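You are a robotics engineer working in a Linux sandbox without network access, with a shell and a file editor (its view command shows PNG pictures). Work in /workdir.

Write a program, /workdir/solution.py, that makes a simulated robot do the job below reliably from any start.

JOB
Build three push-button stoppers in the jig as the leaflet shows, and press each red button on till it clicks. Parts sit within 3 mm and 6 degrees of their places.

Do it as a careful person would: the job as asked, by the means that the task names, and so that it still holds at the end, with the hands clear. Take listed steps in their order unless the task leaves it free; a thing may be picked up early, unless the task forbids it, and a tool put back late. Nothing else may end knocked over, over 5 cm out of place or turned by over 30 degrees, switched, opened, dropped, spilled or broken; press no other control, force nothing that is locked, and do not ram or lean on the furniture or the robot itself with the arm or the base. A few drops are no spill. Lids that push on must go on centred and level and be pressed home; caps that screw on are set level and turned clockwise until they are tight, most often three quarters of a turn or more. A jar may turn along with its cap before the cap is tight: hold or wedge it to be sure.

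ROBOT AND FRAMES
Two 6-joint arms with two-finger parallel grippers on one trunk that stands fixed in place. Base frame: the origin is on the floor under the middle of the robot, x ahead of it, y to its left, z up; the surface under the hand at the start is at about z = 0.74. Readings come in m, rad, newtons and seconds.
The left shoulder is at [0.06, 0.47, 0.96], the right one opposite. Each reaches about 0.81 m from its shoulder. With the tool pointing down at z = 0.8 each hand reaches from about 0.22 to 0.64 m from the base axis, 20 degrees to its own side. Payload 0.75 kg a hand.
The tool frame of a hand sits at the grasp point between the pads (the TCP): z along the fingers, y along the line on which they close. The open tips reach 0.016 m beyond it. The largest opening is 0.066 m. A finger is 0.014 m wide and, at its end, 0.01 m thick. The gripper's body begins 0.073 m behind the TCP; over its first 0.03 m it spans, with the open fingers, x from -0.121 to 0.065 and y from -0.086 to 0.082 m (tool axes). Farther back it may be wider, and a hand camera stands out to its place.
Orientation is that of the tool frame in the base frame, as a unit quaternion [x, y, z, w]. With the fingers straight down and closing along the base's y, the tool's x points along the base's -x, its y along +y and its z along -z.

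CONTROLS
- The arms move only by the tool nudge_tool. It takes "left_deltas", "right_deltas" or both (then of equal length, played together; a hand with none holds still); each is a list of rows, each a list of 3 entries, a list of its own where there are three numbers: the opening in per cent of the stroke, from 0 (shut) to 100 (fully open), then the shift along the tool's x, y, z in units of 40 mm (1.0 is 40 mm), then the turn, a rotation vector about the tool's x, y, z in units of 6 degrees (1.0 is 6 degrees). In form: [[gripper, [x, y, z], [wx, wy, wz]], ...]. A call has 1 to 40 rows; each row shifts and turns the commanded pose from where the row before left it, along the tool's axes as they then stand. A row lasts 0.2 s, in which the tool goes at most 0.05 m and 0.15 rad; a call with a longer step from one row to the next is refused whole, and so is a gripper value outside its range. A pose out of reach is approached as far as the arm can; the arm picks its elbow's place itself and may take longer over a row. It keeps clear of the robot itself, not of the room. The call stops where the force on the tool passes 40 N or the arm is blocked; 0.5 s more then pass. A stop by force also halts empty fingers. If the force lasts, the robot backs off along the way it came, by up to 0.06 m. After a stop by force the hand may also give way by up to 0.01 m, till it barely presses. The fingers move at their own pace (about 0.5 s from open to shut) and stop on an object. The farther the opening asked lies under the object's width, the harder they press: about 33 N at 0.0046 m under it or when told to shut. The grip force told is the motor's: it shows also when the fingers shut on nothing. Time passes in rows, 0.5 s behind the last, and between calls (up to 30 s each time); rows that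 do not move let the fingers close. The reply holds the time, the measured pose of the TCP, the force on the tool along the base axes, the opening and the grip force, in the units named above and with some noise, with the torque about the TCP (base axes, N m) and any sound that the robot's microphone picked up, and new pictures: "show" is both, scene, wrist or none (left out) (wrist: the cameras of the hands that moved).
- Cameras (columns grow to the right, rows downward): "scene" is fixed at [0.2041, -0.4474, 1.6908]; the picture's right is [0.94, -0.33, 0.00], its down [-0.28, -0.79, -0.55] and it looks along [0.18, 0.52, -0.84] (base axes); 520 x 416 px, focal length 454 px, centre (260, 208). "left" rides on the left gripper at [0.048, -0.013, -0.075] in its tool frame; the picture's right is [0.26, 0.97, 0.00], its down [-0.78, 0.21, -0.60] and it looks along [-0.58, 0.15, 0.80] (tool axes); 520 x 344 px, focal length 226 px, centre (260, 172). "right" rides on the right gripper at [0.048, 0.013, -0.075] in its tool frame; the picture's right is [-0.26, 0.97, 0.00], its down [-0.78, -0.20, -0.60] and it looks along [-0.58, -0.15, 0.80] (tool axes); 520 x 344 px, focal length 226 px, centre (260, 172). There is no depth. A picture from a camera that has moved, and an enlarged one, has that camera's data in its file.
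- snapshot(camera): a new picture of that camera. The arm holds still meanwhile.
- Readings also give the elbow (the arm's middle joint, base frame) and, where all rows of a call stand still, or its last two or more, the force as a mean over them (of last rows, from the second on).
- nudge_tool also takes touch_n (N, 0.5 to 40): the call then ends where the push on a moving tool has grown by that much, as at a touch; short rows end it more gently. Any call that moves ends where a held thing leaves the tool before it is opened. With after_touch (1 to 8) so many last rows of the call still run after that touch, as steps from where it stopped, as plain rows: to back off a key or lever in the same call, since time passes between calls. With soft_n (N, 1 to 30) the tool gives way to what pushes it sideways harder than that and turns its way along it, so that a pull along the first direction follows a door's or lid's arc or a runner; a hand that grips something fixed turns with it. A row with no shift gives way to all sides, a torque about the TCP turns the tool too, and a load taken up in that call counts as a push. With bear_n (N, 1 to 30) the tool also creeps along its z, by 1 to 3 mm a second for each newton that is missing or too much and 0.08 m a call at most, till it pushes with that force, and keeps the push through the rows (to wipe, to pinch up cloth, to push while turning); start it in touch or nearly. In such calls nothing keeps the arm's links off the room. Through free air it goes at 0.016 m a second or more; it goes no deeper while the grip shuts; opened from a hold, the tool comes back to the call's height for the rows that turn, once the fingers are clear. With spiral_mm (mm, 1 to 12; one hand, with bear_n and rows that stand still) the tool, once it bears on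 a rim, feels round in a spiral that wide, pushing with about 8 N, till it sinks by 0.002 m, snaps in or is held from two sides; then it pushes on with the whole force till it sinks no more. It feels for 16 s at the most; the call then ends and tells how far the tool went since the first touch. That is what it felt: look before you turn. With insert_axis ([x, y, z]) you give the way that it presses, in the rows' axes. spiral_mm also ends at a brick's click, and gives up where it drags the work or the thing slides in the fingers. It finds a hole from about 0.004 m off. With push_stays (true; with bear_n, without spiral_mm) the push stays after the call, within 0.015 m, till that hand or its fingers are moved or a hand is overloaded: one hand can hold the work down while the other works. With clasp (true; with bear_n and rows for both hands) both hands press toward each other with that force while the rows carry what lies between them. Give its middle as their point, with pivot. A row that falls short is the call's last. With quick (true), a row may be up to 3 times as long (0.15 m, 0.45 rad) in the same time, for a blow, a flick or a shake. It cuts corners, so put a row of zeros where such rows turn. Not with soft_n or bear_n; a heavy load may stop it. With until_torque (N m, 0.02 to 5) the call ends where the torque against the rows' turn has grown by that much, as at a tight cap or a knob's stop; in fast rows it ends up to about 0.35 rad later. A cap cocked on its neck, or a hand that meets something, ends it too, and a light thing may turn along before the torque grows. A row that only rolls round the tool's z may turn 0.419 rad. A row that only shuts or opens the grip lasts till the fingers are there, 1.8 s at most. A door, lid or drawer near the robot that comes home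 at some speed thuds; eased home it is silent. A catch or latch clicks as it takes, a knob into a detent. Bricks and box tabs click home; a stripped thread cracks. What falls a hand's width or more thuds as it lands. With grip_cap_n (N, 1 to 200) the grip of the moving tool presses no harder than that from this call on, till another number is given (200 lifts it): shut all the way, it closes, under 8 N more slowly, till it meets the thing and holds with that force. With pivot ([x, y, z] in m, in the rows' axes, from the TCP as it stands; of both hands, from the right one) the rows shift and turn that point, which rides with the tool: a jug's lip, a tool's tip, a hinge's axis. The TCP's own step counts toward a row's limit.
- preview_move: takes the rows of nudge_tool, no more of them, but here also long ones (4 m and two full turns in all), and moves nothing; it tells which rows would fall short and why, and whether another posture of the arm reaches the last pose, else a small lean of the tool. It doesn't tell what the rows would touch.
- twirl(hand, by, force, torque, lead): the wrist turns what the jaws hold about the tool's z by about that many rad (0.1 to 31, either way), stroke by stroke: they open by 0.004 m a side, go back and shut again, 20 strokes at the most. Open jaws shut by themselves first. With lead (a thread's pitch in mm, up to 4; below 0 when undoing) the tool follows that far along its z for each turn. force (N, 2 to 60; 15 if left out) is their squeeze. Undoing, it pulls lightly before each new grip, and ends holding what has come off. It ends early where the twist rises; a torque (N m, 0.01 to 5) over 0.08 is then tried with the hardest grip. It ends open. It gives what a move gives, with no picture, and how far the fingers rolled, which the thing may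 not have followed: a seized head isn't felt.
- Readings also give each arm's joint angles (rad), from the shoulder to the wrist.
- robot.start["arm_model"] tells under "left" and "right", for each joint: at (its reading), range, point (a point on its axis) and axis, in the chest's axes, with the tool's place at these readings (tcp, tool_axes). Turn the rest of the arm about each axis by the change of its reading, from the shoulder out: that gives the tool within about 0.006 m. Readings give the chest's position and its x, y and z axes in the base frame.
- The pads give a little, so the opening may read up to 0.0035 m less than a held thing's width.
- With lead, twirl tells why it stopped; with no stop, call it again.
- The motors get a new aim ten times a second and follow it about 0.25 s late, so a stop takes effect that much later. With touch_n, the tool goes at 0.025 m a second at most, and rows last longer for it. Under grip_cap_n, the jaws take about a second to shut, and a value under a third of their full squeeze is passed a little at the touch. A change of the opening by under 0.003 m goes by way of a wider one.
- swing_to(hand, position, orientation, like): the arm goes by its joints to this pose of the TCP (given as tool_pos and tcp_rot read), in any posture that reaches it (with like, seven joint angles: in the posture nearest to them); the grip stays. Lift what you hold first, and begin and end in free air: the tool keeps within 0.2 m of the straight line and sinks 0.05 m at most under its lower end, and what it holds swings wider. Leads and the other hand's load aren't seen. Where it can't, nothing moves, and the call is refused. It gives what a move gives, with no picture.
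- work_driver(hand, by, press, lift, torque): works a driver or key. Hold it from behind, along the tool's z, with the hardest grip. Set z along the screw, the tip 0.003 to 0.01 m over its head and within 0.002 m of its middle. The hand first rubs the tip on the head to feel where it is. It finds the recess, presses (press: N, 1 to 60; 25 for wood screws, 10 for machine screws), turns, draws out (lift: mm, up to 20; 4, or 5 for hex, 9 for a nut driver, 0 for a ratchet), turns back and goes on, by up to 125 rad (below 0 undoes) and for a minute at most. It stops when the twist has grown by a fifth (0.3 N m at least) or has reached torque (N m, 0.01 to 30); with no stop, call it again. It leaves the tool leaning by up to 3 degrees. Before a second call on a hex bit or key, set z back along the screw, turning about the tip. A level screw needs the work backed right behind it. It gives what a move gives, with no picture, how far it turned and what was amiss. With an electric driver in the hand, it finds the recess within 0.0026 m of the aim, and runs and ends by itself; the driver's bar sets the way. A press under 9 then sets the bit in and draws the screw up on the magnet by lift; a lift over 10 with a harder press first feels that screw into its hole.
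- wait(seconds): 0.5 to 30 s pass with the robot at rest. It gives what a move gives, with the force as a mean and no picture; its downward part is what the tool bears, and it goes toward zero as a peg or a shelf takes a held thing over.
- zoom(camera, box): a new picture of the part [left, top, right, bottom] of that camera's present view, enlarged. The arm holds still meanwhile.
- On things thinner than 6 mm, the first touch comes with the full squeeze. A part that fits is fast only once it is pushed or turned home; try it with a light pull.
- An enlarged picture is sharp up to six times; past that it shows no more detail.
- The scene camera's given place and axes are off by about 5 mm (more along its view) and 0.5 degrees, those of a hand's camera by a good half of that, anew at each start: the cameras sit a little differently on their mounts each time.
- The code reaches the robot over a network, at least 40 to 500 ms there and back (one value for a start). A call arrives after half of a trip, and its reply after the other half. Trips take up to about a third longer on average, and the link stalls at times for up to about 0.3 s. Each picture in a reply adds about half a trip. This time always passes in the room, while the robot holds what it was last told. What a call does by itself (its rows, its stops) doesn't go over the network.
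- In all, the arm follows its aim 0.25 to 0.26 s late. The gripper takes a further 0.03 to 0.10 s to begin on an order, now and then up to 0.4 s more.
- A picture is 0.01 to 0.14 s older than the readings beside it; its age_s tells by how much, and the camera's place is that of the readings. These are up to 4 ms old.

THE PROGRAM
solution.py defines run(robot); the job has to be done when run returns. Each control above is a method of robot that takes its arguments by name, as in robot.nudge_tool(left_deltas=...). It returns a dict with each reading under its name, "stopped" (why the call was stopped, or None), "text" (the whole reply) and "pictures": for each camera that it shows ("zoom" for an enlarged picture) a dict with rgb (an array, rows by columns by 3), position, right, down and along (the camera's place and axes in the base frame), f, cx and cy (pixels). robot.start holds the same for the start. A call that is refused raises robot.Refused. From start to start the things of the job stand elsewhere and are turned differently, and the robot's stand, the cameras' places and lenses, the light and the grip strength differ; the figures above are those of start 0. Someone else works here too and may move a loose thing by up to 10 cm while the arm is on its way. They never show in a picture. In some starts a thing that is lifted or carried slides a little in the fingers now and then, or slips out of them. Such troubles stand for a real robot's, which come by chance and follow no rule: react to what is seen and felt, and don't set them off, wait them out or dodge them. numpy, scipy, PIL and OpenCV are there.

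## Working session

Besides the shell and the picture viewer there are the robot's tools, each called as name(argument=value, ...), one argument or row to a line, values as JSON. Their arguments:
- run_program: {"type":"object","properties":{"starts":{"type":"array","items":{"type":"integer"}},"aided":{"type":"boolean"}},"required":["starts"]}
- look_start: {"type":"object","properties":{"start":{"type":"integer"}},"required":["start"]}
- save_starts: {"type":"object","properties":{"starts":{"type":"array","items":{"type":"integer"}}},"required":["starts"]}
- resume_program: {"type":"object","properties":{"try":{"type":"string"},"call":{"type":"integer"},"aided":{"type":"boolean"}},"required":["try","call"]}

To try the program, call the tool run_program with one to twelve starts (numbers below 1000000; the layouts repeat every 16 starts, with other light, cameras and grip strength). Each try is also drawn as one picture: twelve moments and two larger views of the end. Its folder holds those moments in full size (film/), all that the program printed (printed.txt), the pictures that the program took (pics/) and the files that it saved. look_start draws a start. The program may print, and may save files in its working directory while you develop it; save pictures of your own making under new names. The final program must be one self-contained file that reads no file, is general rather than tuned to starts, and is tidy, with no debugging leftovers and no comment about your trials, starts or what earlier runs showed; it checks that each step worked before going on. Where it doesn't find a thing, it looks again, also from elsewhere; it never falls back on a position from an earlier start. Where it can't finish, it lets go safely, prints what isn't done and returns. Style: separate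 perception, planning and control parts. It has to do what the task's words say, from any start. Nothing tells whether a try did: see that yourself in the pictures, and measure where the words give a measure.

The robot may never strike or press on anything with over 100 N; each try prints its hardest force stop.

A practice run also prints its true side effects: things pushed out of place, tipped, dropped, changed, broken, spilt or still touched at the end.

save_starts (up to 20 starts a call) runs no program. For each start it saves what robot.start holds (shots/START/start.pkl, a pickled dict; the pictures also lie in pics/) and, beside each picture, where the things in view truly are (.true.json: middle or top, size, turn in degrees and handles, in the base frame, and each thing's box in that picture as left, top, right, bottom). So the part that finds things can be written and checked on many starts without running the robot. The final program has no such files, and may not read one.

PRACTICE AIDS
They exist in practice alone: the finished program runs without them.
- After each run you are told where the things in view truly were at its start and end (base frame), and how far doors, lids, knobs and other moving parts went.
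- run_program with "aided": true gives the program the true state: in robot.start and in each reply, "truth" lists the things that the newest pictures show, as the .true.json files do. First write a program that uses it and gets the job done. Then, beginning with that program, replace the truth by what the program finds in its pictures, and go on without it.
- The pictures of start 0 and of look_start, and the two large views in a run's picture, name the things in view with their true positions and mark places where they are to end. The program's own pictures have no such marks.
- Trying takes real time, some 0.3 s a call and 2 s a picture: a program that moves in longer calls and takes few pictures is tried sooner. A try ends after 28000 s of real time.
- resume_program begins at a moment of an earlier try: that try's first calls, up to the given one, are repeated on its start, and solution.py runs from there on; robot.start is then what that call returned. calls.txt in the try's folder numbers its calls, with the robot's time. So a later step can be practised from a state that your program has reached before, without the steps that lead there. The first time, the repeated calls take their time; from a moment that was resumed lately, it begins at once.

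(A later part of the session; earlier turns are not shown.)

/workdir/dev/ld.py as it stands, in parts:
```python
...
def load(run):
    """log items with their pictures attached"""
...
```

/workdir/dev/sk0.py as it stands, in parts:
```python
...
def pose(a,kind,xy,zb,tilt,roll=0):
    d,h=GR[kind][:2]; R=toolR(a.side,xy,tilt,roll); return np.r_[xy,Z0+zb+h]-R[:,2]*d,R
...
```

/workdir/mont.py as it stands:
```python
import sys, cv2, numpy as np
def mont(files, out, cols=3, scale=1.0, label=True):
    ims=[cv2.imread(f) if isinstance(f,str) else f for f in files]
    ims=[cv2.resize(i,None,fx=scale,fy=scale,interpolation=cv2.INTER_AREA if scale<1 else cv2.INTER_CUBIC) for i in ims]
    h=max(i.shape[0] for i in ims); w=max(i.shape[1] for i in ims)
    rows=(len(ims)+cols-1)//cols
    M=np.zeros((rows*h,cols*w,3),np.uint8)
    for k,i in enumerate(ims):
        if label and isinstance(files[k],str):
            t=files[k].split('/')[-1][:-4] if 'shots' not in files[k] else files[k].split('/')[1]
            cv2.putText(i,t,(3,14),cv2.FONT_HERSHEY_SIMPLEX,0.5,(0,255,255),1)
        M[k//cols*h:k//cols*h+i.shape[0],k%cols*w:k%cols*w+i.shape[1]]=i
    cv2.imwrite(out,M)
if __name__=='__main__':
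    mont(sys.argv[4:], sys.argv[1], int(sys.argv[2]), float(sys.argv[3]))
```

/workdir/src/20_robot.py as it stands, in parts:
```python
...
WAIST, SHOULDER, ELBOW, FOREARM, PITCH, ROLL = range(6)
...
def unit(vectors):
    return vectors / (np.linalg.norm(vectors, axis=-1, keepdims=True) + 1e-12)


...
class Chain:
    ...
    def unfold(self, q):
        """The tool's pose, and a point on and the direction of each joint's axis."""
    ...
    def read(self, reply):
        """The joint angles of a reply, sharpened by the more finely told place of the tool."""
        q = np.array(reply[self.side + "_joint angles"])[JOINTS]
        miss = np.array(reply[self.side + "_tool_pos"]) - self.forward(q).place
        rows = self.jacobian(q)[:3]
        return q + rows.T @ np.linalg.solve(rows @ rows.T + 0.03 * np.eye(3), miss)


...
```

```bash
cd /workdir; cat src/00_head.py src/10_things.py src/20_robot.py; cat tmp/t1.py
```

```text
"""Builds three push-button stoppers in the jig, in the leaflet's order.

The file has five parts: the things, the robot's geometry, perception, planning and control.
Lengths are in metres and angles in radians. Places are given in the jig frame: its origin
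lies on the table under the middle nest, y runs along the nests and z points up.
"""
from dataclasses import dataclass, field, replace
from itertools import product

import cv2
import numpy as np
from scipy.ndimage import maximum_filter
from scipy.optimize import least_squares
from scipy.spatial.transform import Rotation

MM = 0.001
DEG = np.pi / 180
UP = np.array([0.0, 0.0, 1.0])
SIDES = ("left", "right")


class Setback(Exception):
    """A step did not come out as planned; the caller may look again and retry."""


# ======================================================================================
# The things
# ======================================================================================

@dataclass(frozen=True)
class Shape:
    """A solid of revolution about z, in millimetres.

    rims: the sharp circles, as (radius, height).
    rings: the matter that blocks the view, as (inner radius, outer radius, bottom, top).
    """
    rims: tuple
    rings: tuple

    @property
    def radius(self):
        return max(ring[1] for ring in self.rings) * MM

    @property
    def height(self):
        return max(ring[3] for ring in self.rings) * MM

    def raised(self, height):
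        dz = height / MM
        return Shape(tuple((r, z + dz) for r, z in self.rims),
                     tuple((a, b, low + dz, high + dz) for a, b, low, high in self.rings))

    def behind(self, others):
        """This shape's rims, partly hidden by the other shapes."""
        return Shape(self.rims, self.rings + sum((other.rings for other in others), ()))


NEST = Shape(rims=((34, 30.5), (27.4, 30.5), (25.5, 28.5), (34, 8)),
             rings=((27.4, 34, 28.5, 30.5), (25.5, 34, 0, 28.5)))
VALVE = Shape(rims=((20.5, 3), (4, 3), (2.8, 50.7), (4, 49.5)),
              rings=((0, 20.5, 0, 3), (0, 4, 3, 49.5), (0, 2.8, 49.5, 50.7)))
SEAL = Shape(rims=((22.5, 0), (22.5, 3), (8.5, 3), (8.5, 11.2), (4.5, 11.2)),
             rings=((4.5, 22.5, 0, 3), (4.5, 8.5, 3, 11.2)))
BODY = Shape(rims=((29, 38.3), (27.5, 39.8), (20.5, 39.8), (29, 27.3), (24.6, 0)),
             rings=((20.5, 29, 27.3, 38.3), (20.5, 27.5, 38.3, 39.8), (20.5, 24.6, 0, 27.3),
                    (4.5, 20.5, 0, 13)))
SPRING = Shape(rims=((8, 0.5), (8, 21.5), (6.2, 21.5)), rings=((6.2, 8, 0, 22),))
BUTTON = Shape(rims=((16.5, 0), (16.5, 10.5), (15, 12)), rings=((0, 16.5, 0, 10.5), (0, 15, 10.5, 12)))

NESTS = np.array([[0, -85, 0], [0, 0, 0], [0, 85, 0]]) * MM
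PLATE = np.array([45, 140]) * MM            # half the jig plate's size


# ======================================================================================
# The robot's geometry
# ======================================================================================

JOINTS = [0, 1, 3, 4, 5, 6]                 # the readings that belong to the six driven joints
WAIST, SHOULDER, ELBOW, FOREARM, PITCH, ROLL = range(6)
FINGERTIP = np.array([0, 0, 16]) * MM       # between the fingers' ends, in the tool frame
FULL_OPENING = 66 * MM
TABLE_GUESS = 0.74


def turn(vector):
    return Rotation.from_rotvec(vector).as_matrix()


def turn_between(start, end):
    """The rotation vector, in the outer frame, that takes one set of axes to another."""
    return Rotation.from_matrix(end @ start.T).as_rotvec()


def unit(vectors):
    return vectors / (np.linalg.norm(vectors, axis=-1, keepdims=True) + 1e-12)


@dataclass(frozen=True)
class Pose:
    place: np.ndarray
    axes: np.ndarray = field(default_factory=lambda: np.eye(3))

    def __matmul__(self, inner):
        return Pose(self.out(inner.place), self.axes @ inner.axes)

    def out(self, points):
        """Points of this frame, in the outer frame."""
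        return points @ self.axes.T + self.place

    def into(self, points):
        """Points of the outer frame, in this frame."""
        return (points - self.place) @ self.axes

    def inverse(self):
        return Pose(-self.place @ self.axes, self.axes.T)

    def moved(self, shift, twist=(0, 0, 0)):
        return Pose(self.place + shift, turn(twist) @ self.axes)


class Chain:
    """One arm's links as the robot itself reckons them, in the base frame."""

    def __init__(self, start, side):
        model = start["arm_model"][side]
        chest = np.array(start["chest position"])
        self.side = side
        self.rest = np.array(model["at"])[JOINTS]
        self.limits = np.array(model["range"])[JOINTS]
        self.points = np.array(model["point"])[JOINTS] + chest
        self.lines = unit(np.array(model["axis"])[JOINTS])
        self.tool = Pose(np.array(model["tcp"]) + chest,
                         Rotation.from_matrix(np.array(model["tool_axes"]).T).as_matrix())

    def unfold(self, q):
        """The tool's pose, and a point on and the direction of each joint's axis."""
        link, points, lines = Pose(np.zeros(3)), [], []
        for point, spin in zip(self.points, turn(self.lines * (q - self.rest)[:, None])):
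            points.append(link.out(point))
            lines.append(link.axes @ self.lines[len(lines)])
            link = link @ Pose(point - spin @ point, spin)
        return link @ self.tool, np.array(points), np.array(lines)

    def forward(self, q):
        return self.unfold(q)[0]

    def jacobian(self, q, point=np.zeros(3)):
        """How a point of the tool frame shifts (three rows) and turns (three rows) with each joint."""
        tool, points, lines = self.unfold(q)
        return np.vstack([np.cross(lines, tool.out(point) - points).T, lines.T])

    def inverse(self, pose):
        """The joint angles for a pose with the elbow up and the wrist bent down, or None."""
        upper = self.points[ELBOW] - self.points[SHOULDER]
        fore = self.points[PITCH] - self.points[ELBOW]
        wrist = pose.out(self.tool.into(self.points[PITCH])) - self.points[SHOULDER]
        a, b, span = np.linalg.norm(upper), np.linalg.norm(fore), np.linalg.norm(wrist)
        if not 0.15 < span < a + b - 2 * MM:
            return None

        def dip(vector):
            return np.arctan2(-vector[2], np.cross(self.lines[SHOULDER], UP) @ vector)

        heading = np.cross(self.lines[SHOULDER], UP)
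        q = self.rest.copy()
        q[WAIST] += (np.arctan2(wrist[1], wrist[0]) - np.arctan2(heading[1], heading[0])) * self.lines[WAIST][2]
        q[SHOULDER] += (np.arcsin(-wrist[2] / span) - dip(upper)
                        - np.arccos((a * a + span * span - b * b) / (2 * a * span)))
        q[ELBOW] += np.arccos((span * span - a * a - b * b) / (2 * a * b)) - (dip(fore) - dip(upper))
        q[FOREARM:] = 0
        tool, _, lines = self.unfold(q)
        finger = pose.axes[:, 2]
        across = np.cross(lines[FOREARM], finger)
        q[FOREARM] = np.arctan2(np.cross(lines[PITCH], across) @ lines[FOREARM], lines[PITCH] @ across)
        q[PITCH] = np.arccos(np.clip(lines[FOREARM] @ finger, -1, 1))
        tool, _, lines = self.unfold(q)
        q[ROLL] = turn_between(tool.axes, pose.axes) @ lines[ROLL]
        for _ in range(3):
            tool = self.forward(q)
            miss = np.r_[pose.place - tool.place, turn_between(tool.axes, pose.axes)]
            q += np.linalg.lstsq(self.jacobian(q), miss, rcond=1e-3)[0]
        return q

    def read(self, reply):
        """The joint angles of a reply, sharpened by the more finely told place of the tool."""
        q = np.array(reply[self.side + "_joint angles"])[JOINTS]
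        miss = np.array(reply[self.side + "_tool_pos"]) - self.forward(q).place
        rows = self.jacobian(q)[:3]
        return q + rows.T @ np.linalg.solve(rows @ rows.T + 0.03 * np.eye(3), miss)


@dataclass(frozen=True)
class Calibration:
    """Where a hand and its camera truly are, in the jig frame, for given joint readings."""
    chain: Chain
    mount: Pose                             # the camera in the tool frame, as told
    values: np.ndarray                      # laid out like DOUBT

    #                 base shift       base turn         joint offsets
    DOUBT = np.array([0.3, 0.3, 0.02, 0.004, 0.004, 0.5, 0.008, 0.008, 0.05, 0.05, 0.05,
                      # camera shift        camera turn          focal length
                      0.003, 0.003, 0.003, 0.005, 0.005, 0.005, 0.01])

    @classmethod
    def as_told(cls, start, side):
        chain, picture = Chain(start, side), start["pictures"][side]
        axes = Rotation.from_matrix(np.array([picture[k] for k in ("right", "down", "along")]).T).as_matrix()
        mount = chain.forward(chain.read(start)).inverse() @ Pose(np.array(picture["position"]), axes)
        return cls(chain, mount, np.zeros(len(cls.DOUBT)))

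    @property
    def base(self):
        return Pose(self.values[:3] - TABLE_GUESS * UP, turn(self.values[3:6]))

    @property
    def offsets(self):
        return np.r_[0, self.values[6:11]]

    @property
    def eye(self):
        """The camera in the tool frame."""
        return self.mount.moved(self.values[11:14], self.values[14:17])

    @property
    def lens(self):
        return 1 + self.values[17]

    @property
    def shoulder(self):
        return self.base.out(self.chain.points[SHOULDER])

    def tool(self, q):
        return self.base @ self.chain.forward(q + self.offsets)

    def jacobian(self, q, point):
        return self.base.axes @ self.chain.jacobian(q + self.offsets, point)[:3]

    def joints(self, pose):
        """The readings at which the tool truly has this pose, or None if it is out of reach."""
        q = self.chain.inverse(self.base.inverse() @ pose)
        return None if q is None else q - self.offsets


exec(''.join(open('src/'+f).read() for f in ('00_head.py','10_things.py','20_robot.py')))
import pickle,time
np.set_printoptions(precision=3,suppress=True,linewidth=200)
for s in (0,7):
  st=pickle.load(open(f'shots/{s}/start.pkl','rb'))
  for side in SIDES:
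    c=Chain(st,side); rng=np.random.default_rng(0); E=[]; t=time.time()
    for k in range(300):
        q=np.array([rng.uniform(-.5,1.3),rng.uniform(-.6,1.),rng.uniform(.3,2.4),rng.uniform(-.8,.8),rng.uniform(.2,2),rng.uniform(-2,2)]); r=c.inverse(c.forward(q))
        E.append(np.abs(r-q).max() if r is not None else np.nan)
    print(side,np.nanpercentile(E,[50,90,97,100]),np.isnan(E).sum(),(time.time()-t)/300,c.limits.T.tolist(),c.lines[0])
```

```bash
cd /workdir; cat dev/mot.py dev/sk0.py dev/run0.py dev/main_survey.py; cat dev/ld.py
```

```text
class MArm(TArm):
    """joint-level command tracking"""
    def __init__(s,rb,side):
        super().__init__(rb,side); s.qc=s.qm(); s.hist=[]; s.load=0
    def sag(s,q):
        p,R,J,P,A=s.K.fk(q,True); h=-np.cross(A,P[4]+R[:,2]*.1-P)[:,2]
        return np.array([0,.0415,.034,.05,.055,0])*h
    def fric(s,q): return np.array([.004,.002+.58*abs(s.sag(q)[1]),.010,.002,.002,.004])
    def sync(s,p,R):
        q=s.qfor(np.array(p,float),R); s.qc=q-s.sag(q); return swing(s.rb,s,*s.K.fk(s.qc))
    def send(s,qc,n=None,hold=0,ease=True,**kw):
        p1,R1=s.K.fk(qc); p0,R0=s.p,s.R; rv=Rot.from_matrix(R0.T@R1).as_rotvec()
        n=n or int(np.clip(np.ceil(max(np.linalg.norm(p1-p0)/.025,np.linalg.norm(rv)/.08)+1),1,38))
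        t=np.arange(1,n+1)/n
        if ease: t=(1-np.cos(np.pi*t))/2
        rows=[]
        for u in t: rows+=s.rows(p0+u*(p1-p0),R0@Rot.from_rotvec(u*rv).as_matrix(),n=1)
        q0=s.qm(); qc0=s.qc; s.qc=np.array(qc)
        r=s.rb.nudge_tool(**{s.side+'_deltas':rows+[[s.g,[0,0,0],[0,0,0]]]*hold},**kw)
        s.hist.append((qc0,q0,s.qc,s.qm(),np.r_[s.get('force'),s.get('torque')],n,hold))
        if r['stopped']: print('STOPPED',r['stopped'])
        return r
    def move(s,p,R,**kw):
        q=s.qfor(np.array(p,float),R); d=q-s.qm()
        return s.send(q-s.sag(q)+s.fric(q)*np.clip(d/.01,-1,1),**kw)
    def grip(s,g,hold=2,**kw):
        s.g=g; return s.rb.nudge_tool(**{s.side+'_deltas':[[s.g,[0,0,0],[0,0,0]]]*hold},**kw)
    def err(s,p,R,pt=(0,0,0)):
        p1,R1=s.true(); return p+R@pt-p1-R1@pt, Rot.from_matrix(R@R1.T).as_rotvec()
    def point(s,pt):
        p,R=s.true(); return p+R@pt
    def press(s):
        """how far the shoulder's command lies beyond free sliding, as height at the tool"""
        q=s.qm(); J=s.K.fk(q,True)[2]; return (s.qc-q+s.sag(q)-s.fric(q))[1]*-J[2,1]
    def steer(s,pt,xy,dz,n=1,first=False):
        q=s.qm(); p,R,J,_,_=s.K.fk(q+s.x[:6],True); J=(J[:3]+np.cross(J[3:].T,R@pt).T)[:,[0,1,4]]
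        fb=np.linalg.solve(J,np.r_[xy-s.point(pt)[:2],0]); ff=np.linalg.solve(J,[0,0,dz]); sg=s.sag(q); f=s.fric(q); qc=s.qc.copy()
        if first:
            qc[1]=q[1]-sg[1]-np.sign(dz)*(f[1]-.004); qc[2]=q[2]-sg[2]
        qc[0]=q[0]+fb[0]+np.clip(3*fb[0],-.003,.003)
        qc[[1,4]]+=(ff+.65*fb)[1:]
        s.send(qc,n=n,ease=False)
Z0=.74
GR={'valve':(0.,.038,.008,'stopper valve',.0507),'seal':(.0125,.008,.017,'valve seal',.0112),'body':(.005,.033,.058,'stopper body',.0397),'spring':(.0125,.0185,.016,'button spring',.022),'button':(.012,.0065,.033,'push button',.012)}
def pct(w): return float(np.clip(w/.066*100,0,100))
def pose(a,kind,xy,zb,tilt,roll=0):
    d,h=GR[kind][:2]; R=toolR(a.side,xy,tilt,roll); return np.r_[xy,Z0+zb+h]-R[:,2]*d,R
def truth(r,kind,xy):
    T=[t for t in r.get('truth',[]) if t['name']==GR[kind][3]] if isinstance(r.get('truth'),list) else []
    if not T: return None
    return min(T,key=lambda t:np.linalg.norm(np.array(t['centre'][:2])-xy))
def show(a,kind,xy,tag):
    p,R=a.true(); r=a.zoom(p+R[:,2]*.025,.04); t=truth(r,kind,p[:2])
    if t: print(tag,kind,'rel',((np.array(t['centre'])-np.r_[xy,Z0+GR[kind][4]/2])*1e3).round(1),'tilt',t.get('tilt'),'w',a.get('grip_width'),a.get('gripper_force'))
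def extra(r): return [l for l in r['text'].split('\n') if not l.startswith(('left','right','chest','clock'))]
def glide(a,pt,xy,z,stop=.004,step=.002,log=None):
    for k in range(60):
        P=a.point(pt); left=P[2]-z
        if log is not None: log.append(np.r_[P[:2]-xy,P[2]-Z0,a.press()]*1e3)
        if left<.0004: return True
        if a.press()>stop: return False
        a.steer(pt,xy,-min(step,max(left,.001)),first=k==0)
def pick(a,kind,xy,tilt,roll=0,cap=15):
    p,R=pose(a,kind,xy,0,tilt,roll); a.g=pct(GR[kind][2]+.016); pt=np.array([0,0,GR[kind][0]]); h=GR[kind][1]
    a.move(p+[0,0,.1],R); a.sync(p+[0,0,.06],R)
    t=truth(a.grip(a.g,hold=1,show='wrist'),kind,xy); print('seen at',t['centre'],a.rb.last['clock'])
    if np.linalg.norm(t['centre'][:2]-xy)>.003: return pick(a,kind,np.array(t['centre'][:2]),tilt,roll,cap)
    a.move(p+[0,0,.010],R,n=6); glide(a,pt,xy,Z0+h)
    a.grip(0,hold=7,grip_cap_n=cap)
    if a.get('grip_width')<.003:
        a.grip(60); a.move(p+[0,0,.1],R); t=truth(a.grip(a.g,hold=1,show='wrist'),kind,xy); return pick(a,kind,np.array(t['centre'][:2]),tilt,roll,cap)
    p,R=a.true(); a.foot=R.T@(np.r_[xy,Z0]-p); print('foot',a.foot*1e3); a.foot[1]=0
    a.move(p+[0,0,.02],R,n=4); a.move(p+[0,0,.10],R); show(a,kind,xy,'held')
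def hover(a,xy,z,tilt,n=None):
    R=toolR(a.side,xy,tilt); a.move(np.r_[xy,Z0+z]-R@a.foot,R,n=n)
def peck(a,xy,z,tilt,depth=.004):
    L=[]; ok=glide(a,a.foot,xy,Z0+z-depth,log=L); L=np.array(L); k=np.argmin(abs(L[:,2]-z*1e3-.7))
    return ok,L,k
def up(a,xy,z):
    a.steer(a.foot,xy,Z0+z-a.point(a.foot)[2],n=4,first=True)
def release(a,kind,xy,w=.004):
    a.grip(pct(GR[kind][2]+w),hold=3); p,R=a.true(); a.move(p+[0,0,.05],R); show(a,kind,xy,'left')
def scan(a,kind,N,z,tilt,offs):
    hover(a,N,z+.035,tilt); hover(a,N,z+.012,tilt,n=5); good=[]
    for o in offs:
        xy=N+np.array(o)*1e-3; ok,L,k=peck(a,xy,z,tilt); at=L[k,:2]+o
        print('  ',o,'IN ' if ok else 'no ','at',at.round(1),'end',(L[-1]+np.r_[o,0,0]).round(1),len(L))
        if ok: good.append(at)
        up(a,xy,z+.009)
    return N+np.mean(good,0)*1e-3 if good else N
def run(robot):
    rb=Log(robot)
    try: main(rb)
    finally: rb.save()
def swing(rb,a,p,R):
    r=rb.swing_to(hand=a.side,position=list(map(float,p)),orientation=list(Rot.from_matrix(R).as_quat())); a.p,a.R=np.array(p,float),R
    return r
def main(rb):
    A={s:MArm(rb,s) for s in ('left','right')}
    def P(side,r,h,z,tilt):
        sg=1 if side=='right' else -1; h=np.radians(h)*sg; p=np.array([.06+r*np.cos(h),-.47*sg+r*np.sin(h),z]); return p,toolR(side,p,tilt)
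    for s,a in A.items(): a.x=np.zeros(15); a.sync(*P(s,.24,-10,.98,-20))
    for s,a in A.items():
        for r,h in ((.24,-10),(.24,25),(.24,60),(.42,68),(.44,50),(.44,31),(.44,12),(.42,-8)):
            a.move(*P(s,r,h,.94,-20),hold=1); rb.snapshot(camera=s)
        a.move(*P(s,.36,15,.86,-10))
        for g in (100,30):
            a.grip(g,hold=3); rb.zoom(camera=s,box=[150,55,370,200])
        a.g=100; a.move(*P(s,.24,-10,.98,-20))
import pickle, glob, json, cv2, numpy as np, os
def load(run):
    """log items with their pictures attached"""
    L=pickle.load(open(run+'/log.pkl','rb')); files=sorted(glob.glob(run+'/pics/*.png')); k=0; out=[]
    fs={}
    for f in files:
        j=json.load(open(f[:-4]+'.json')); fs.setdefault((tuple(np.round(j['position'],4)),round(j['f'],1),round(j['cx'],1),round(j['cy'],1)),[]).append(f)
    for n,kw,r in L:
        for c,p in r.get('pictures',{}).items():
            key=(tuple(np.round(p['position'],4)),round(p['f'],1),round(p['cx'],1),round(p['cy'],1))
            if fs.get(key): p['file']=fs[key].pop(0)
    return L
def rgb(p): return cv2.imread(p['file'])[...,::-1].copy()
```

```bash
cd /workdir; cat dev/meas.py; cat dev/off.py; python3 - <<'E'
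import pickle,numpy as np
np.set_printoptions(precision=4,suppress=True,linewidth=200)
st=pickle.load(open('shots/0/start.pkl','rb'))
for s in ('left','right'):
    m=st['arm_model'][s]
    for k in m: print(s,k,np.array(m[k]).tolist())
print(st.keys())
E
```

```text
import sys; sys.path.insert(0,'dev'); sys.path.insert(0,'.')
from off import *
from kin import *
from mont import mont
np.set_printoptions(precision=2, suppress=True, linewidth=200)
CAL0={'left':np.array([5.6,2.9,-.7,-6,20.2,7.9,-1,-1.7,-2.1,-.1,-5.1,.2,5.3,1.1,1.6])*1e-3,'right':np.array([-6.9,3.9,-.5,30,18.3,56.6,-.6,-.1,.3,-1.2,2.6,0,4.5,-2,4])*1e-3}
def zooms(run):
    L=load(run); st=L[0][2]; out={}; last=st
    for n,kw,r in L:
        if 'left_tool_pos' in r: last=r
        if n=='zoom':
            side=kw['camera']; K=Kin(st,side); x=CAL0[side]; p=r['pictures']['zoom']; q=K.meas(last,side)[0]
            p0,R0=K.fk(q); Rc,C=cam(p); mp=R0.T@(C-p0); mR=R0.T@Rc
            p1,R1=K.fk(q+x[:6]); out[int(p['file'][-12:-9])]=(p,rgb(p),R1@Rot.from_rotvec(x[9:12]).as_matrix()@mR,p1+x[12:]+R1@(mp+x[6:9]))
    return out
def hidden(X,C,solid,e=2e-4):
    d=C-X; h=np.zeros(len(X),bool)
    for ri,ro,z0,z1 in solid:
        t0=np.maximum((z0+e-X[:,2])/d[:,2],0); t1=(z1-e-X[:,2])/d[:,2]
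        tm=np.clip(-(X[:,:2]*d[:,:2]).sum(1)/(d[:,:2]**2).sum(1),t0,np.maximum(t0,t1))
        rr=lambda t:np.linalg.norm(X[:,:2]+t[:,None]*d[:,:2],axis=1)
        h|=(t1>t0)&(rr(tm)<ro-e)&(np.maximum(rr(t0),rr(t1))>ri+e)
    return h
def fit(views,org,g,shape,fixed=(),rngs=(14,10,7,5,4,3,3,2.5,2.5),thr=3):
    keys=[k for k in g if k not in fixed]; g=dict(g); offs=np.zeros((len(views),3)); org=np.array(org,float)
    def pts(g):
        rims,solid=shape(**{k:v*1e-3 for k,v in g.items()}); P=[circ([0,0,z],r,90) for r,z in rims]
        return np.vstack([a for a,b in P]),np.vstack([b for a,b in P]),solid
    for it,rng in enumerate((0,)+rngs):
        X,T,solid=pts(g); D=[]
        for vi,(p,im,R,C) in enumerate(views):
            f=cv2.GaussianBlur(np.sqrt(im.astype(np.float32))*16,(0,0),1.0 if rng else 2)
            o=org+offs[vi]; vis=~hidden(X,C-o,solid)
            u=proj(p,R,C,X+o); t=proj(p,R,C,X+o+T*1e-4)-u; t/=np.linalg.norm(t,axis=1)[:,None]; n=np.c_[t[:,1],-t[:,0]]
            if rng==0:
                gx=cv2.Sobel(f,-1,1,0)/8; gy=cv2.Sobel(f,-1,0,1)/8; best=-1
                for dz in np.arange(-.002,.0021,.001):
                  for dx in np.arange(-.003,.0031,.0003):
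                    O=np.array([[dx,dy,dz] for dy in np.arange(-.003,.0031,.0003)])
                    uu=proj(p,R,C,X[vis][None]+org+O[:,None]).astype(np.float32); rm=lambda I:cv2.remap(I,uu[...,0],uu[...,1],1)
                    sc=np.minimum(np.linalg.norm(rm(gx)*n[vis,:1]+rm(gy)*n[vis,1:],axis=2),6).sum(1)
                    if sc.max()>best: best=sc.max(); offs[vi]=O[sc.argmax()]
                continue
            s=np.arange(-rng-1,rng+1.01,.5); G=(u[:,None]+n[:,None]*s[None,:,None]).astype(np.float32)
            pr=cv2.remap(f,G[...,0],G[...,1],1,borderMode=cv2.BORDER_REPLICATE); d=np.linalg.norm(pr[:,2:]-pr[:,:-2],axis=2); ss=s[1:-1]
            pk=(d[:,1:-1]>=d[:,2:])&(d[:,1:-1]>=d[:,:-2])&(d[:,1:-1]>thr)
            k=np.where(pk,np.minimum(d[:,1:-1],12)/(1+(ss[1:-1]/(rng/3))**2),-1).argmax(1)+1; i=np.arange(len(k))
            a,b,c=d[i,k-1],d[i,k],d[i,k+1]; off=ss[k]+.25*(a-c)/np.minimum(a-2*b+c,-1e-6)
            D.append((u+n*off[:,None],n,vis&pk.any(1)))
        if rng==0: continue
        def res(x):
            X=pts({**g,**dict(zip(keys,x))})[0]; O=x[len(keys):].reshape(-1,3)*1e-3
            r=[((proj(p,R,C,X+org+o)-e)*n).sum(1)[ok] for (p,im,R,C),o,(e,n,ok) in zip(views,O,D)]
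            return np.concatenate(r+[(O-np.r_[O.mean(0)[:2],0]).ravel()*1e3*.9,(x[:len(keys)]-[g[k] for k in keys])*.5])
        o=least_squares(res,np.r_[[g[k] for k in keys],offs.ravel()*1e3],loss='cauchy',f_scale=1); g.update(zip(keys,o.x)); offs=o.x[len(keys):].reshape(-1,3)*1e-3
    print({k:round(float(v),2) for k,v in g.items()},(offs*1e3).tolist().__repr__()[:0],(offs*1e3).ravel(),np.median(abs(o.fun)).round(2))
    X,T,solid=pts(g)
    return [draw(p,im,R,C,(X+org+o)[~hidden(X,C-org-o,solid)],(0,255,0))[...,::-1].copy() for (p,im,R,C),o in zip(views,offs)]
if __name__=='__main__':
    Z6=zooms('runs/006_start0'); Z=zooms('runs/007_start0'); I=[]
    I+=fit([Z6[k] for k in (6,9,13)],[.494,.297,.74],dict(R=22,t=3,r=8.3,H=11.5,h=4.4),lambda R,t,r,H,h:([(R,0),(R,t),(r,t),(r,H),(h,H)],[(0,R,0,t),(h,r,t,H)]))
    I+=fit([Z[k] for k in (6,9,13)],[.608,.211,.74],dict(R=20.5,t=3,r=4,H=51,h=2.7,c=1.3),lambda R,t,r,H,h,c:([(R,0.0007),(R-.0005,t),(r,t),(r,H-c),(h,H)],[(0,R,0,t-.0005),(0,r,t,H-c)]),rngs=(5,4,3,3,2,2))
    I+=fit([Z[k] for k in (18,21,25)],[.44,.125,.74],dict(Ro=34,Ri=26.5,H=30.5,Rb=24.3,Hc=28,Hs=12,Rp=22,Hp=8),lambda Ro,Ri,H,Rb,Hc,Hs,Rp,Hp:([(Ro,H),(Ri,H),(Rb,Hc),(Rb,Hs),(Rp,Hs),(Rp,Hp),(Ro,Hp)],[(Ri,Ro,Hc,H),(Rb,Ro,Hs,Hc),(Rp,Ro,0,Hs)]),fixed=('H',),rngs=(6,5,4,3,3,2,2))
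    I+=fit([Z[k] for k in (31,34,38)],[.623,-.222,.74],dict(R=29,Rt=27.5,H=40,Ri=20,c=1.5,Hf=28,Rl=23.5,h=4.7,Hb=14),lambda R,Rt,H,Ri,c,Hf,Rl,h,Hb:([(R,H-c),(Rt,H),(Ri,H),(R,Hf),(Rl,0),(h,Hb)],[(Ri,R,Hf,H-c),(Ri,Rt,H-c,H),(Ri,Rl,0,Hf),(h,Rl,0,Hb)]),rngs=(10,8,6,5,4,3,3,2,2),thr=1.5)
    I+=fit([Z[k] for k in (43,46,50)],[.461,-.225,.74],dict(R=16.5,Rt=15,H=12,c=1.5),lambda R,Rt,H,c:([(R,H-c),(Rt,H),(R,0)],[(0,R,0,H-c),(0,Rt,0,H)]),rngs=(10,8,6,5,4,3,3,2,2))
    mont(I,'tmp/a.png',3,.9)
"""offline ground-truth camera poses from tapes + nests"""
import numpy as np, cv2, pickle, sys
from scipy.spatial.transform import Rotation as Rot
from scipy.optimize import least_squares
from scipy.ndimage import map_coordinates as mc
sys.path.insert(0,'/workdir/dev')
from ld import *
G0=dict(a0=-.099,a1=.109,b0=.1513,b1=.4003,c0=.0812,c1=.189,d=.1486,w=.0085,Ro=.0342,Ri=.0265,H=.0305,pitch=.085)
def rect(x0,x1,y0,y1,z,step=.006):
    P=[];T=[]
    for a,b in (((x0,y0),(x1,y0)),((x1,y0),(x1,y1)),((x1,y1),(x0,y1)),((x0,y1),(x0,y0))):
        a=np.array(a);b=np.array(b); n=24; t=(np.arange(n)+.5)/n*.94+.03
        P.append(np.c_[a+t[:,None]*(b-a),np.full(n,z)]); T.append(np.tile(np.r_[(b-a)/np.linalg.norm(b-a),0],(n,1)))
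    return np.vstack(P),np.vstack(T)
def circ(c,r,n=48):
    a=np.arange(n)*2*np.pi/n
    return np.array(c)+r*np.c_[np.cos(a),np.sin(a),0*a],np.c_[-np.sin(a),np.cos(a),0*a]
def model(g):
    P=[];T=[];K=[]
    for x0,x1,y0,y1 in ((g['a0'],g['a1'],g['b0'],g['b1']),(g['a0'],g['a1'],-g['b1'],-g['b0']),(g['c0'],g['c1'],-g['d'],g['d'])):
        w=g['w']
        for k,(p,t) in enumerate((rect(x0,x1,y0,y1,0.0003),rect(x0+w,x1-w,y0+w,y1-w,0.0003))):
            P.append(p);T.append(t);K+= [k]*len(p)
    for j in (-1,0,1):
        for k,r in ((2,g['Ro']),(3,g['Ri'])):
            p,t=circ([0,j*g['pitch'],g['H']],r); P.append(p);T.append(t);K+=[k]*len(p)
    return np.vstack(P),np.vstack(T),np.array(K)
def proj(p,R,C,X):
    q=(X-C)@R; z=np.maximum(q[...,2:],1e-3)
    return q[...,:2]/z*p['f']+[p['cx']-.5,p['cy']-.5]
def cam(p): return Rot.from_matrix(np.array([p['right'],p['down'],p['along']]).T).as_matrix(),np.array(p['position'])
def chans(im):
    f=im.astype(np.float32); Y=np.minimum(f[...,0],f[...,1])-f[...,2]; L=f.mean(2)
    return Y,L
def edges(p,Y,L,R,C,X,T,K,rng):
    u=proj(p,R,C,X); t=proj(p,R,C,X+T*1e-3)-u; t/=np.linalg.norm(t,axis=1)[:,None]+1e-12; n=np.c_[t[:,1],-t[:,0]]
    inw=np.cross([0,0,1],T); sg=np.sign(((proj(p,R,C,X+inw*1e-3)-u)*n).sum(1)); n*=sg[:,None]  # n points inward
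    s=np.arange(-rng-1,rng+1.01,.5); H,W=Y.shape
    g=u[:,None,None]+n[:,None,None]*s[None,:,None,None]+t[:,None,None]*np.array([-1,0,1.])[None,None,:,None]
    pr=lambda I: mc(I,[g[...,1],g[...,0]],order=1,mode='nearest').mean(2)
    Lp=pr(L); prof=np.where((K<2)[:,None],pr(Y),Lp)*np.where(K%2==0,1,-1)[:,None]
    d=prof[:,2:]-prof[:,:-2]; d=np.where((K==3)[:,None],np.abs(d),d); ss=s[1:-1]; k=np.clip(d[:,1:-1].argmax(1)+1,1,len(ss)-2); i=np.arange(len(k))
    a,b,c=d[i,k-1],d[i,k],d[i,k+1]; off=ss[k]+.5*np.clip(.5*(a-c)/np.minimum(a-2*b+c,-1e-6),-1,1)
    ok=(b>np.where(K<2,10,7))&(b>=a)&(b>=c)&(Lp.min(1)>60)&(u[:,0]>3)&(u[:,0]<W-4)&(u[:,1]>3)&(u[:,1]<H-4)&(((X-C)@R)[:,2]>.03)
    return u+n*off[:,None],n,ok
def solve(p,im,org,g,init=None):
    R,C=cam(p); X,T,K=model(g); X=X+org; Y,L=chans(im)
    if init is None:
        M=cv2.GaussianBlur(np.clip((Y-35)/40,0,1)*(im[...,0]>im[...,1]),(0,0),2.5); best=-1
        Xm=(X[K==0]+X[K==1])[::2]/2; R0=R
        for a in np.arange(-7,7.1,1):
          for b in np.arange(-7,7.1,1):
            Rs=Rot.from_rotvec(np.radians([[a,b,c] for c in np.arange(-7,7.1,1)])).as_matrix()@R0
            q=(Xm-C)@Rs; u=(q[...,:2]/np.maximum(q[...,2:],1e-3)*p['f']+[p['cx'],p['cy']]).astype(np.float32)
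            sc=cv2.remap(M,u[...,0],u[...,1],cv2.INTER_LINEAR).sum(1)
            if sc.max()>best: best=sc.max(); R=Rs[sc.argmax()]
    else: R,C=init
    for rng in (10,8,6,4,3,2,2):
        e,n,ok=edges(p,Y,L,R,C,X,T,K,rng)
        if rng>4: ok&=K<2
        if ok.sum()<20: return None
        f=lambda x:((proj(p,Rot.from_rotvec(x[:3]).as_matrix()@R,C+x[3:],X[ok])-e[ok])*n[ok]).sum(1)
        o=least_squares(lambda x:np.r_[f(x),x[3:]*30],np.zeros(6),loss='cauchy',f_scale=rng/6); x=o.x
        R=Rot.from_rotvec(x[:3]).as_matrix()@R; C=C+x[3:]
    return dict(R=R,C=C,e=e,n=n,ok=ok,med=np.median(np.abs(o.fun)),K=K)
def draw(p,im,R,C,X,col=(255,0,255),s=1):
    o=cv2.resize(im,None,fx=s,fy=s,interpolation=cv2.INTER_CUBIC) if s!=1 else im.copy()
    for u in (proj(p,R,C,X)+.5)*s-.5:
        if abs(u).max()<5000: cv2.circle(o,(int(u[0]*16),int(u[1]*16)),8,col,-1,cv2.LINE_AA,4)
    return o
left at [0.70948, 0.13526, 0.0, 1.45473, 0.00122, 1.57219, 0.70546]
left range [[-3.05433, 3.05433], [-1.81514, 1.22173], [0.0, 0.0], [0.03491, 3.10669], [-3.05433, 3.05433], [-1.8326, 2.19911], [-3.05433, 3.05433]]
left point [[0.06, 0.47, -0.0481], [0.06, 0.47, 0.0], [0.06, 0.47, 0.0], [0.1355, 0.4052, 0.2892], [0.2872, 0.275, 0.2854], [0.363, 0.2098, 0.2835], [0.3613, 0.2111, 0.1787]]
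left axis [[0.0, 0.0, -1.0], [0.6514, 0.7587, 0.0], [0.0, 0.0, 0.0], [0.6514, 0.7587, 0.0], [-0.7586, 0.6513, 0.0192], [0.6514, 0.7588, -0.0013], [0.0164, -0.0124, 0.9998]]
left slides [False, False, False, False, False, False, False]
left tcp [0.3598, 0.2123, 0.0838]
left tool_axes [[-0.9999, 0.003, 0.0156], [0.0032, 0.9999, 0.0124], [-0.0156, 0.0124, -0.9998]]
right at [1.07163, 0.39148, 0.0, 1.37532, 0.00035, 1.39783, 1.0657]
right range [[-3.05433, 3.05433], [-1.81514, 1.22173], [0.0, 0.0], [0.03491, 3.10669], [-3.05433, 3.05433], [-1.8326, 2.19911], [-3.05433, 3.05433]]
right point [[0.06, -0.47, -0.048], [0.06, -0.47, 0.0], [0.06, -0.47, 0.0], [0.1411, -0.3212, 0.2546], [0.235, -0.1489, 0.2156], [0.282, -0.0628, 0.1962], [0.2808, -0.0649, 0.0915]]
right axis [[0.0, 0.0, 1.0], [-0.878, 0.4786, 0.0], [0.0, 0.0, 0.0], [-0.878, 0.4786, 0.0], [0.4695, 0.8612, -0.1947], [-0.878, 0.4787, 0.0004], [-0.0113, -0.02, -0.9997]]
right slides [False, False, False, False, False, False, False]
right tcp [0.2798, -0.0668, -0.0035]
right tool_axes [[-0.9999, -0.0051, 0.0106], [-0.0053, 0.9998, -0.0199], [-0.0105, -0.02, -0.9997]]
dict_keys(['stopped', 'text', 'clock', 'left_tool_pos', 'left_tcp_rot', 'left_force', 'left_torque', 'left_grip_width', 'left_gripper_force', 'left_joint angles', 'left_elbow', 'right_tool_pos', 'right_tcp_rot', 'right_force', 'right_torque', 'right_grip_width', 'right_gripper_force', 'right_joint angles', 'right_elbow', 'chest position', 'chest axes', 'pictures', 'arm_model'])
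```

```bash
cd /workdir; python3 - <<'E'
s=open('src/20_robot.py').read()
s=s.replace("""        tool, _, lines = self.unfold(q)
        finger = pose.axes[:, 2]
        across = np.cross(lines[FOREARM], finger)
""","""        _, points, lines = self.unfold(q)
        forearm, finger = unit(points[PITCH] - points[ELBOW]), pose.axes[:, 2]
        across = np.cross(forearm, finger)
""").replace("np.clip(lines[FOREARM] @ finger, -1, 1)","np.clip(forearm @ finger, -1, 1)")
open('src/20_robot.py','w').write(s)
E
python3 tmp/t1.py; ls runs/021_start16/pics | head -50 | tr '\n' ' '; python3 mont.py tmp/a.png 3 1 runs/021_start16/pics/00{1,2,3,4,5,6}_left.png runs/021_start16/pics/01{3,5,7}_right.png
```

```text
left [0.    0.    0.012 3.599] 13 0.004481358528137207 [[-3.05433, -1.81514, 0.03491, -3.05433, -1.8326, -3.05433], [3.05433, 1.22173, 3.10669, 3.05433, 2.19911, 3.05433]] [ 0.  0. -1.]
right [0.    0.    0.019 3.596] 13 0.0036988234519958496 [[-3.05433, -1.81514, 0.03491, -3.05433, -1.8326, -3.05433], [3.05433, 1.22173, 3.10669, 3.05433, 2.19911, 3.05433]] [0. 0. 1.]
left [0.    0.    0.027 3.594] 13 0.0035221378008524575 [[-3.05433, -1.81514, 0.03491, -3.05433, -1.8326, -3.05433], [3.05433, 1.22173, 3.10669, 3.05433, 2.19911, 3.05433]] [ 0.  0. -1.]
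right [0.    0.    0.011 3.598] 13 0.0024897329012552897 [[-3.05433, -1.81514, 0.03491, -3.05433, -1.8326, -3.05433], [3.05433, 1.22173, 3.10669, 3.05433, 2.19911, 3.05433]] [0. 0. 1.]
000_left.json 000_left.png 000_right.json 000_right.png 000_scene.json 000_scene.png 005_left.json 005_left.png 007_left.json 007_left.png 010_left.json 010_left.png 012_left.json 012_left.png 015_left.json 015_left.png 017_left.json 017_left.png 020_left.json 020_left.png 022_left.json 022_left.png 026_zoom.json 026_zoom.png 028_zoom.json 028_zoom.png 032_right.json 032_right.png 035_right.json 035_right.png 037_right.json 037_right.png 040_right.json 040_right.png 042_right.json 042_right.png 045_right.json 045_right.png 047_right.json 047_right.png 050_right.json 050_right.png 053_zoom.json 053_zoom.png 056_zoom.json 056_zoom.png [ WARN:0@0.011] global loadsave.cpp:275 findDecoder imread_('runs/021_start16/pics/001_left.png'): can't open/read file: check file path/integrity
[ WARN:0@0.011] global loadsave.cpp:275 findDecoder imread_('runs/021_start16/pics/002_left.png'): can't open/read file: check file path/integrity
[ WARN:0@0.011] global loadsave.cpp:275 findDecoder imread_('runs/021_start16/pics/003_left.png'): can't open/read file: check file path/integrity
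[ WARN:0@0.011] global loadsave.cpp:275 findDecoder imread_('runs/021_start16/pics/004_left.png'): can't open/read file: check file path/integrity
[ WARN:0@0.018] global loadsave.cpp:275 findDecoder imread_('runs/021_start16/pics/006_left.png'): can't open/read file: check file path/integrity
[ WARN:0@0.018] global loadsave.cpp:275 findDecoder imread_('runs/021_start16/pics/013_right.png'): can't open/read file: check file path/integrity
[ WARN:0@0.018] global loadsave.cpp:275 findDecoder imread_('runs/021_start16/pics/015_right.png'): can't open/read file: check file path/integrity
[ WARN:0@0.018] global loadsave.cpp:275 findDecoder imread_('runs/021_start16/pics/017_right.png'): can't open/read file: check file path/integrity
Traceback (most recent call last):
  File "/workdir/mont.py", line 15, in <module>
    mont(sys.argv[4:], sys.argv[1], int(sys.argv[2]), float(sys.argv[3]))
    ~~~~^^^^^^^^^^^^^^^^^^^^^^^^^^^^^^^^^^^^^^^^^^^^^^^^^^^^^^^^^^^^^^^^^
  File "/workdir/mont.py", line 4, in mont
    ims=[cv2.resize(i,None,fx=scale,fy=scale,interpolation=cv2.INTER_AREA if scale<1 else cv2.INTER_CUBIC) for i in ims]
         ~~~~~~~~~~^^^^^^^^^^^^^^^^^^^^^^^^^^^^^^^^^^^^^^^^^^^^^^^^^^^^^^^^^^^^^^^^^^^^^^^^^^^^^^^^^^^^^^^
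cv2.error: OpenCV(4.12.0) /io/opencv/modules/imgproc/src/resize.cpp:4208: error: (-215:Assertion failed) !ssize.empty() in function 'resize'
```

```bash
cd /workdir; P=runs/021_start16/pics; python3 mont.py tmp/a.png 3 1 $P/0{05,10,15,20}_left.png $P/0{35,40,42,45,50}_right.png; python3 mont.py tmp/b.png 4 0.9 runs/021_start1[67]/pics/*_zoom.png; cat $P/026_zoom.json
```

```text
{"position": [0.3721, 0.373, 0.9415], "right": [0.0088, 0.9989, 0.0446], "down": [0.893, -0.0279, 0.4494], "along": [0.4501, 0.0359, -0.8923], "f": 534.0, "cx": 260.0, "cy": 277.2, "age_s": 0.047}
```

View /workdir/tmp/a.png

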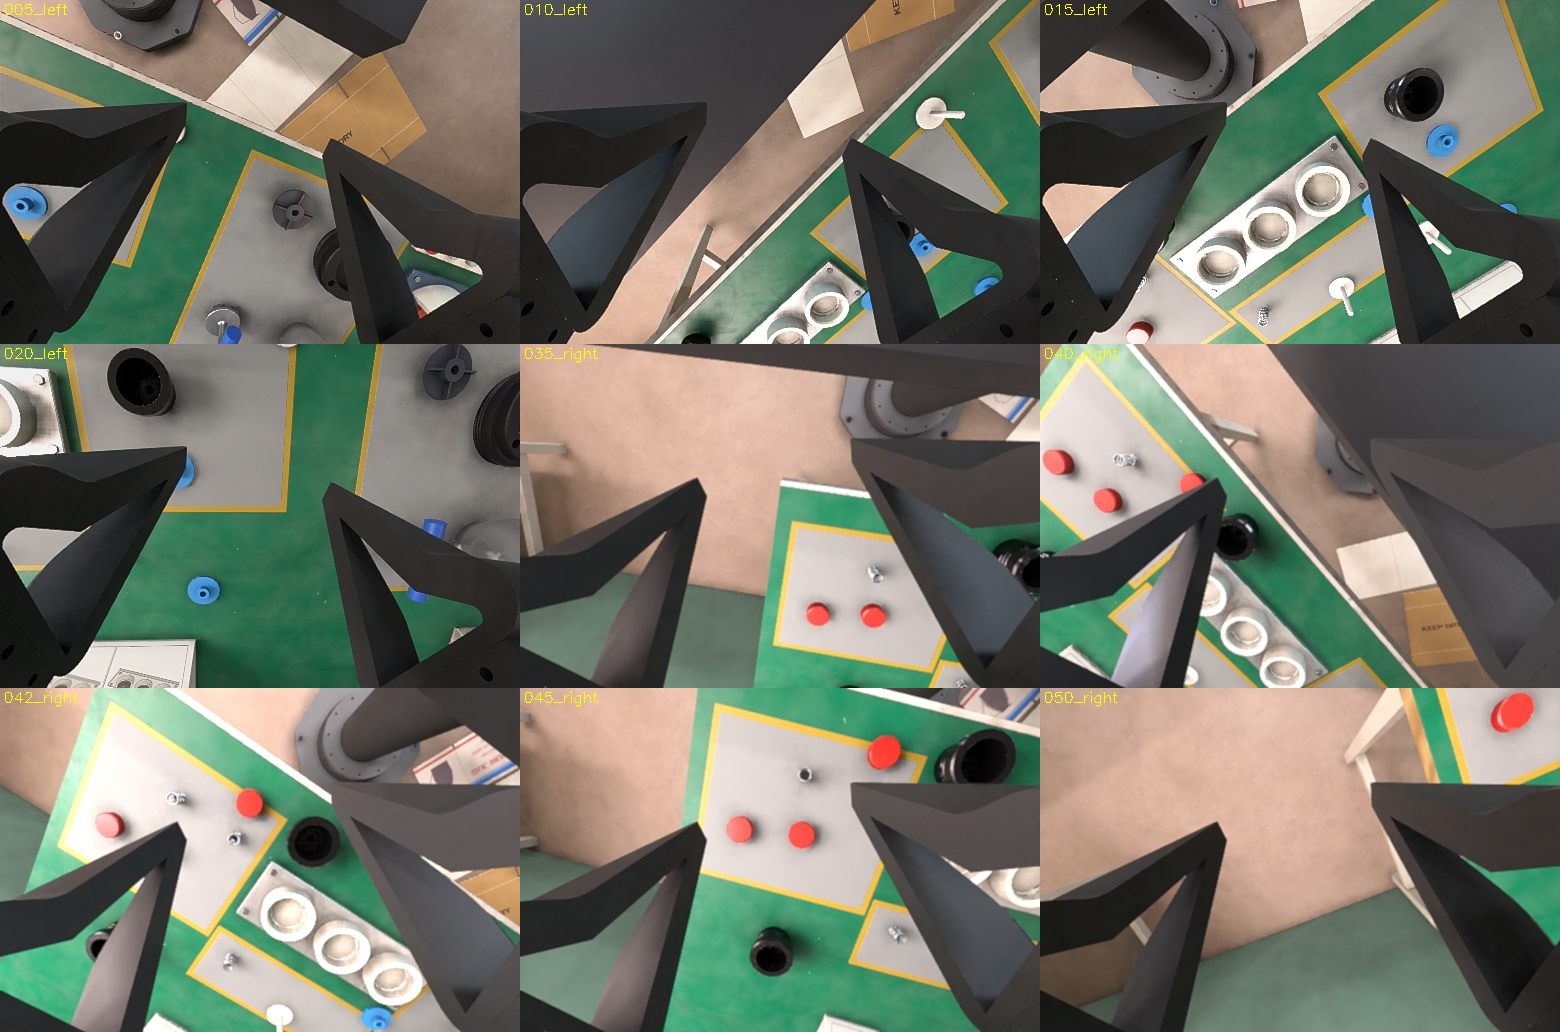

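View /workdir/tmp/b.png

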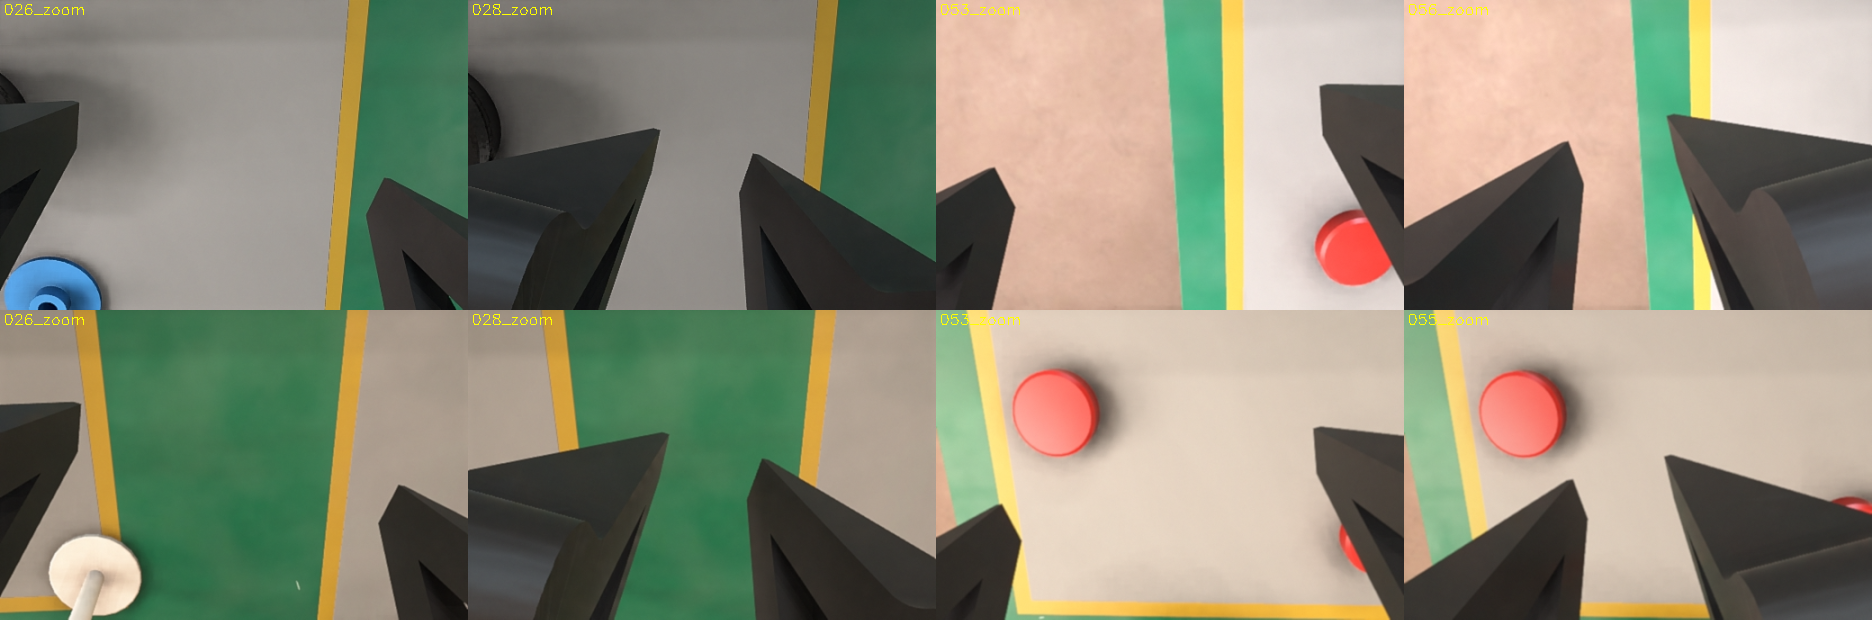

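```bash
cd /workdir; ls runs/010_start0/pics/*zoom.png | wc -l; ls runs/013_start0/pics/*zoom.png runs/014_start0/pics/*zoom.png runs/018_start0/pics/*zoom.png runs/020_start0/pics/*zoom.png| wc -l;  python3 mont.py tmp/a.png 5 0.7 $(ls runs/010_start0/pics/*zoom.png | head -20); cat shots/0/pics/000_scene.true.json | head -c 700
```

```text
14
17
{"time_s": 0.0, "things": [{"name": "stopper valve", "centre": [0.337, 0.426, 0.765], "size": [0.041, 0.041, 0.051], "yaw": 36.0, "tilt": 0, "foot_top_z": [0.74, 0.791], "box": [191, 123, 206, 142]}, {"name": "valve seal", "centre": [0.517, 0.176, 0.746], "size": [0.045, 0.043, 0.012], "yaw": -111.0, "tilt": 0, "foot_top_z": [0.74, 0.751], "box": [283, 180, 301, 195]}, {"name": "stopper body", "centre": [0.41, 0.278, 0.76], "size": [0.058, 0.058, 0.04], "yaw": 9.0, "tilt": 0, "foot_top_z": [0.74, 0.78], "box": [228, 151, 251, 176]}, {"name": "button spring", "centre": [0.396, -0.154, 0.751], "size": [0.016, 0.015, 0.022], "yaw": -143.0, "tilt": 0, "foot_top_z": [0.74, 0.762], "box": [293, 31
```

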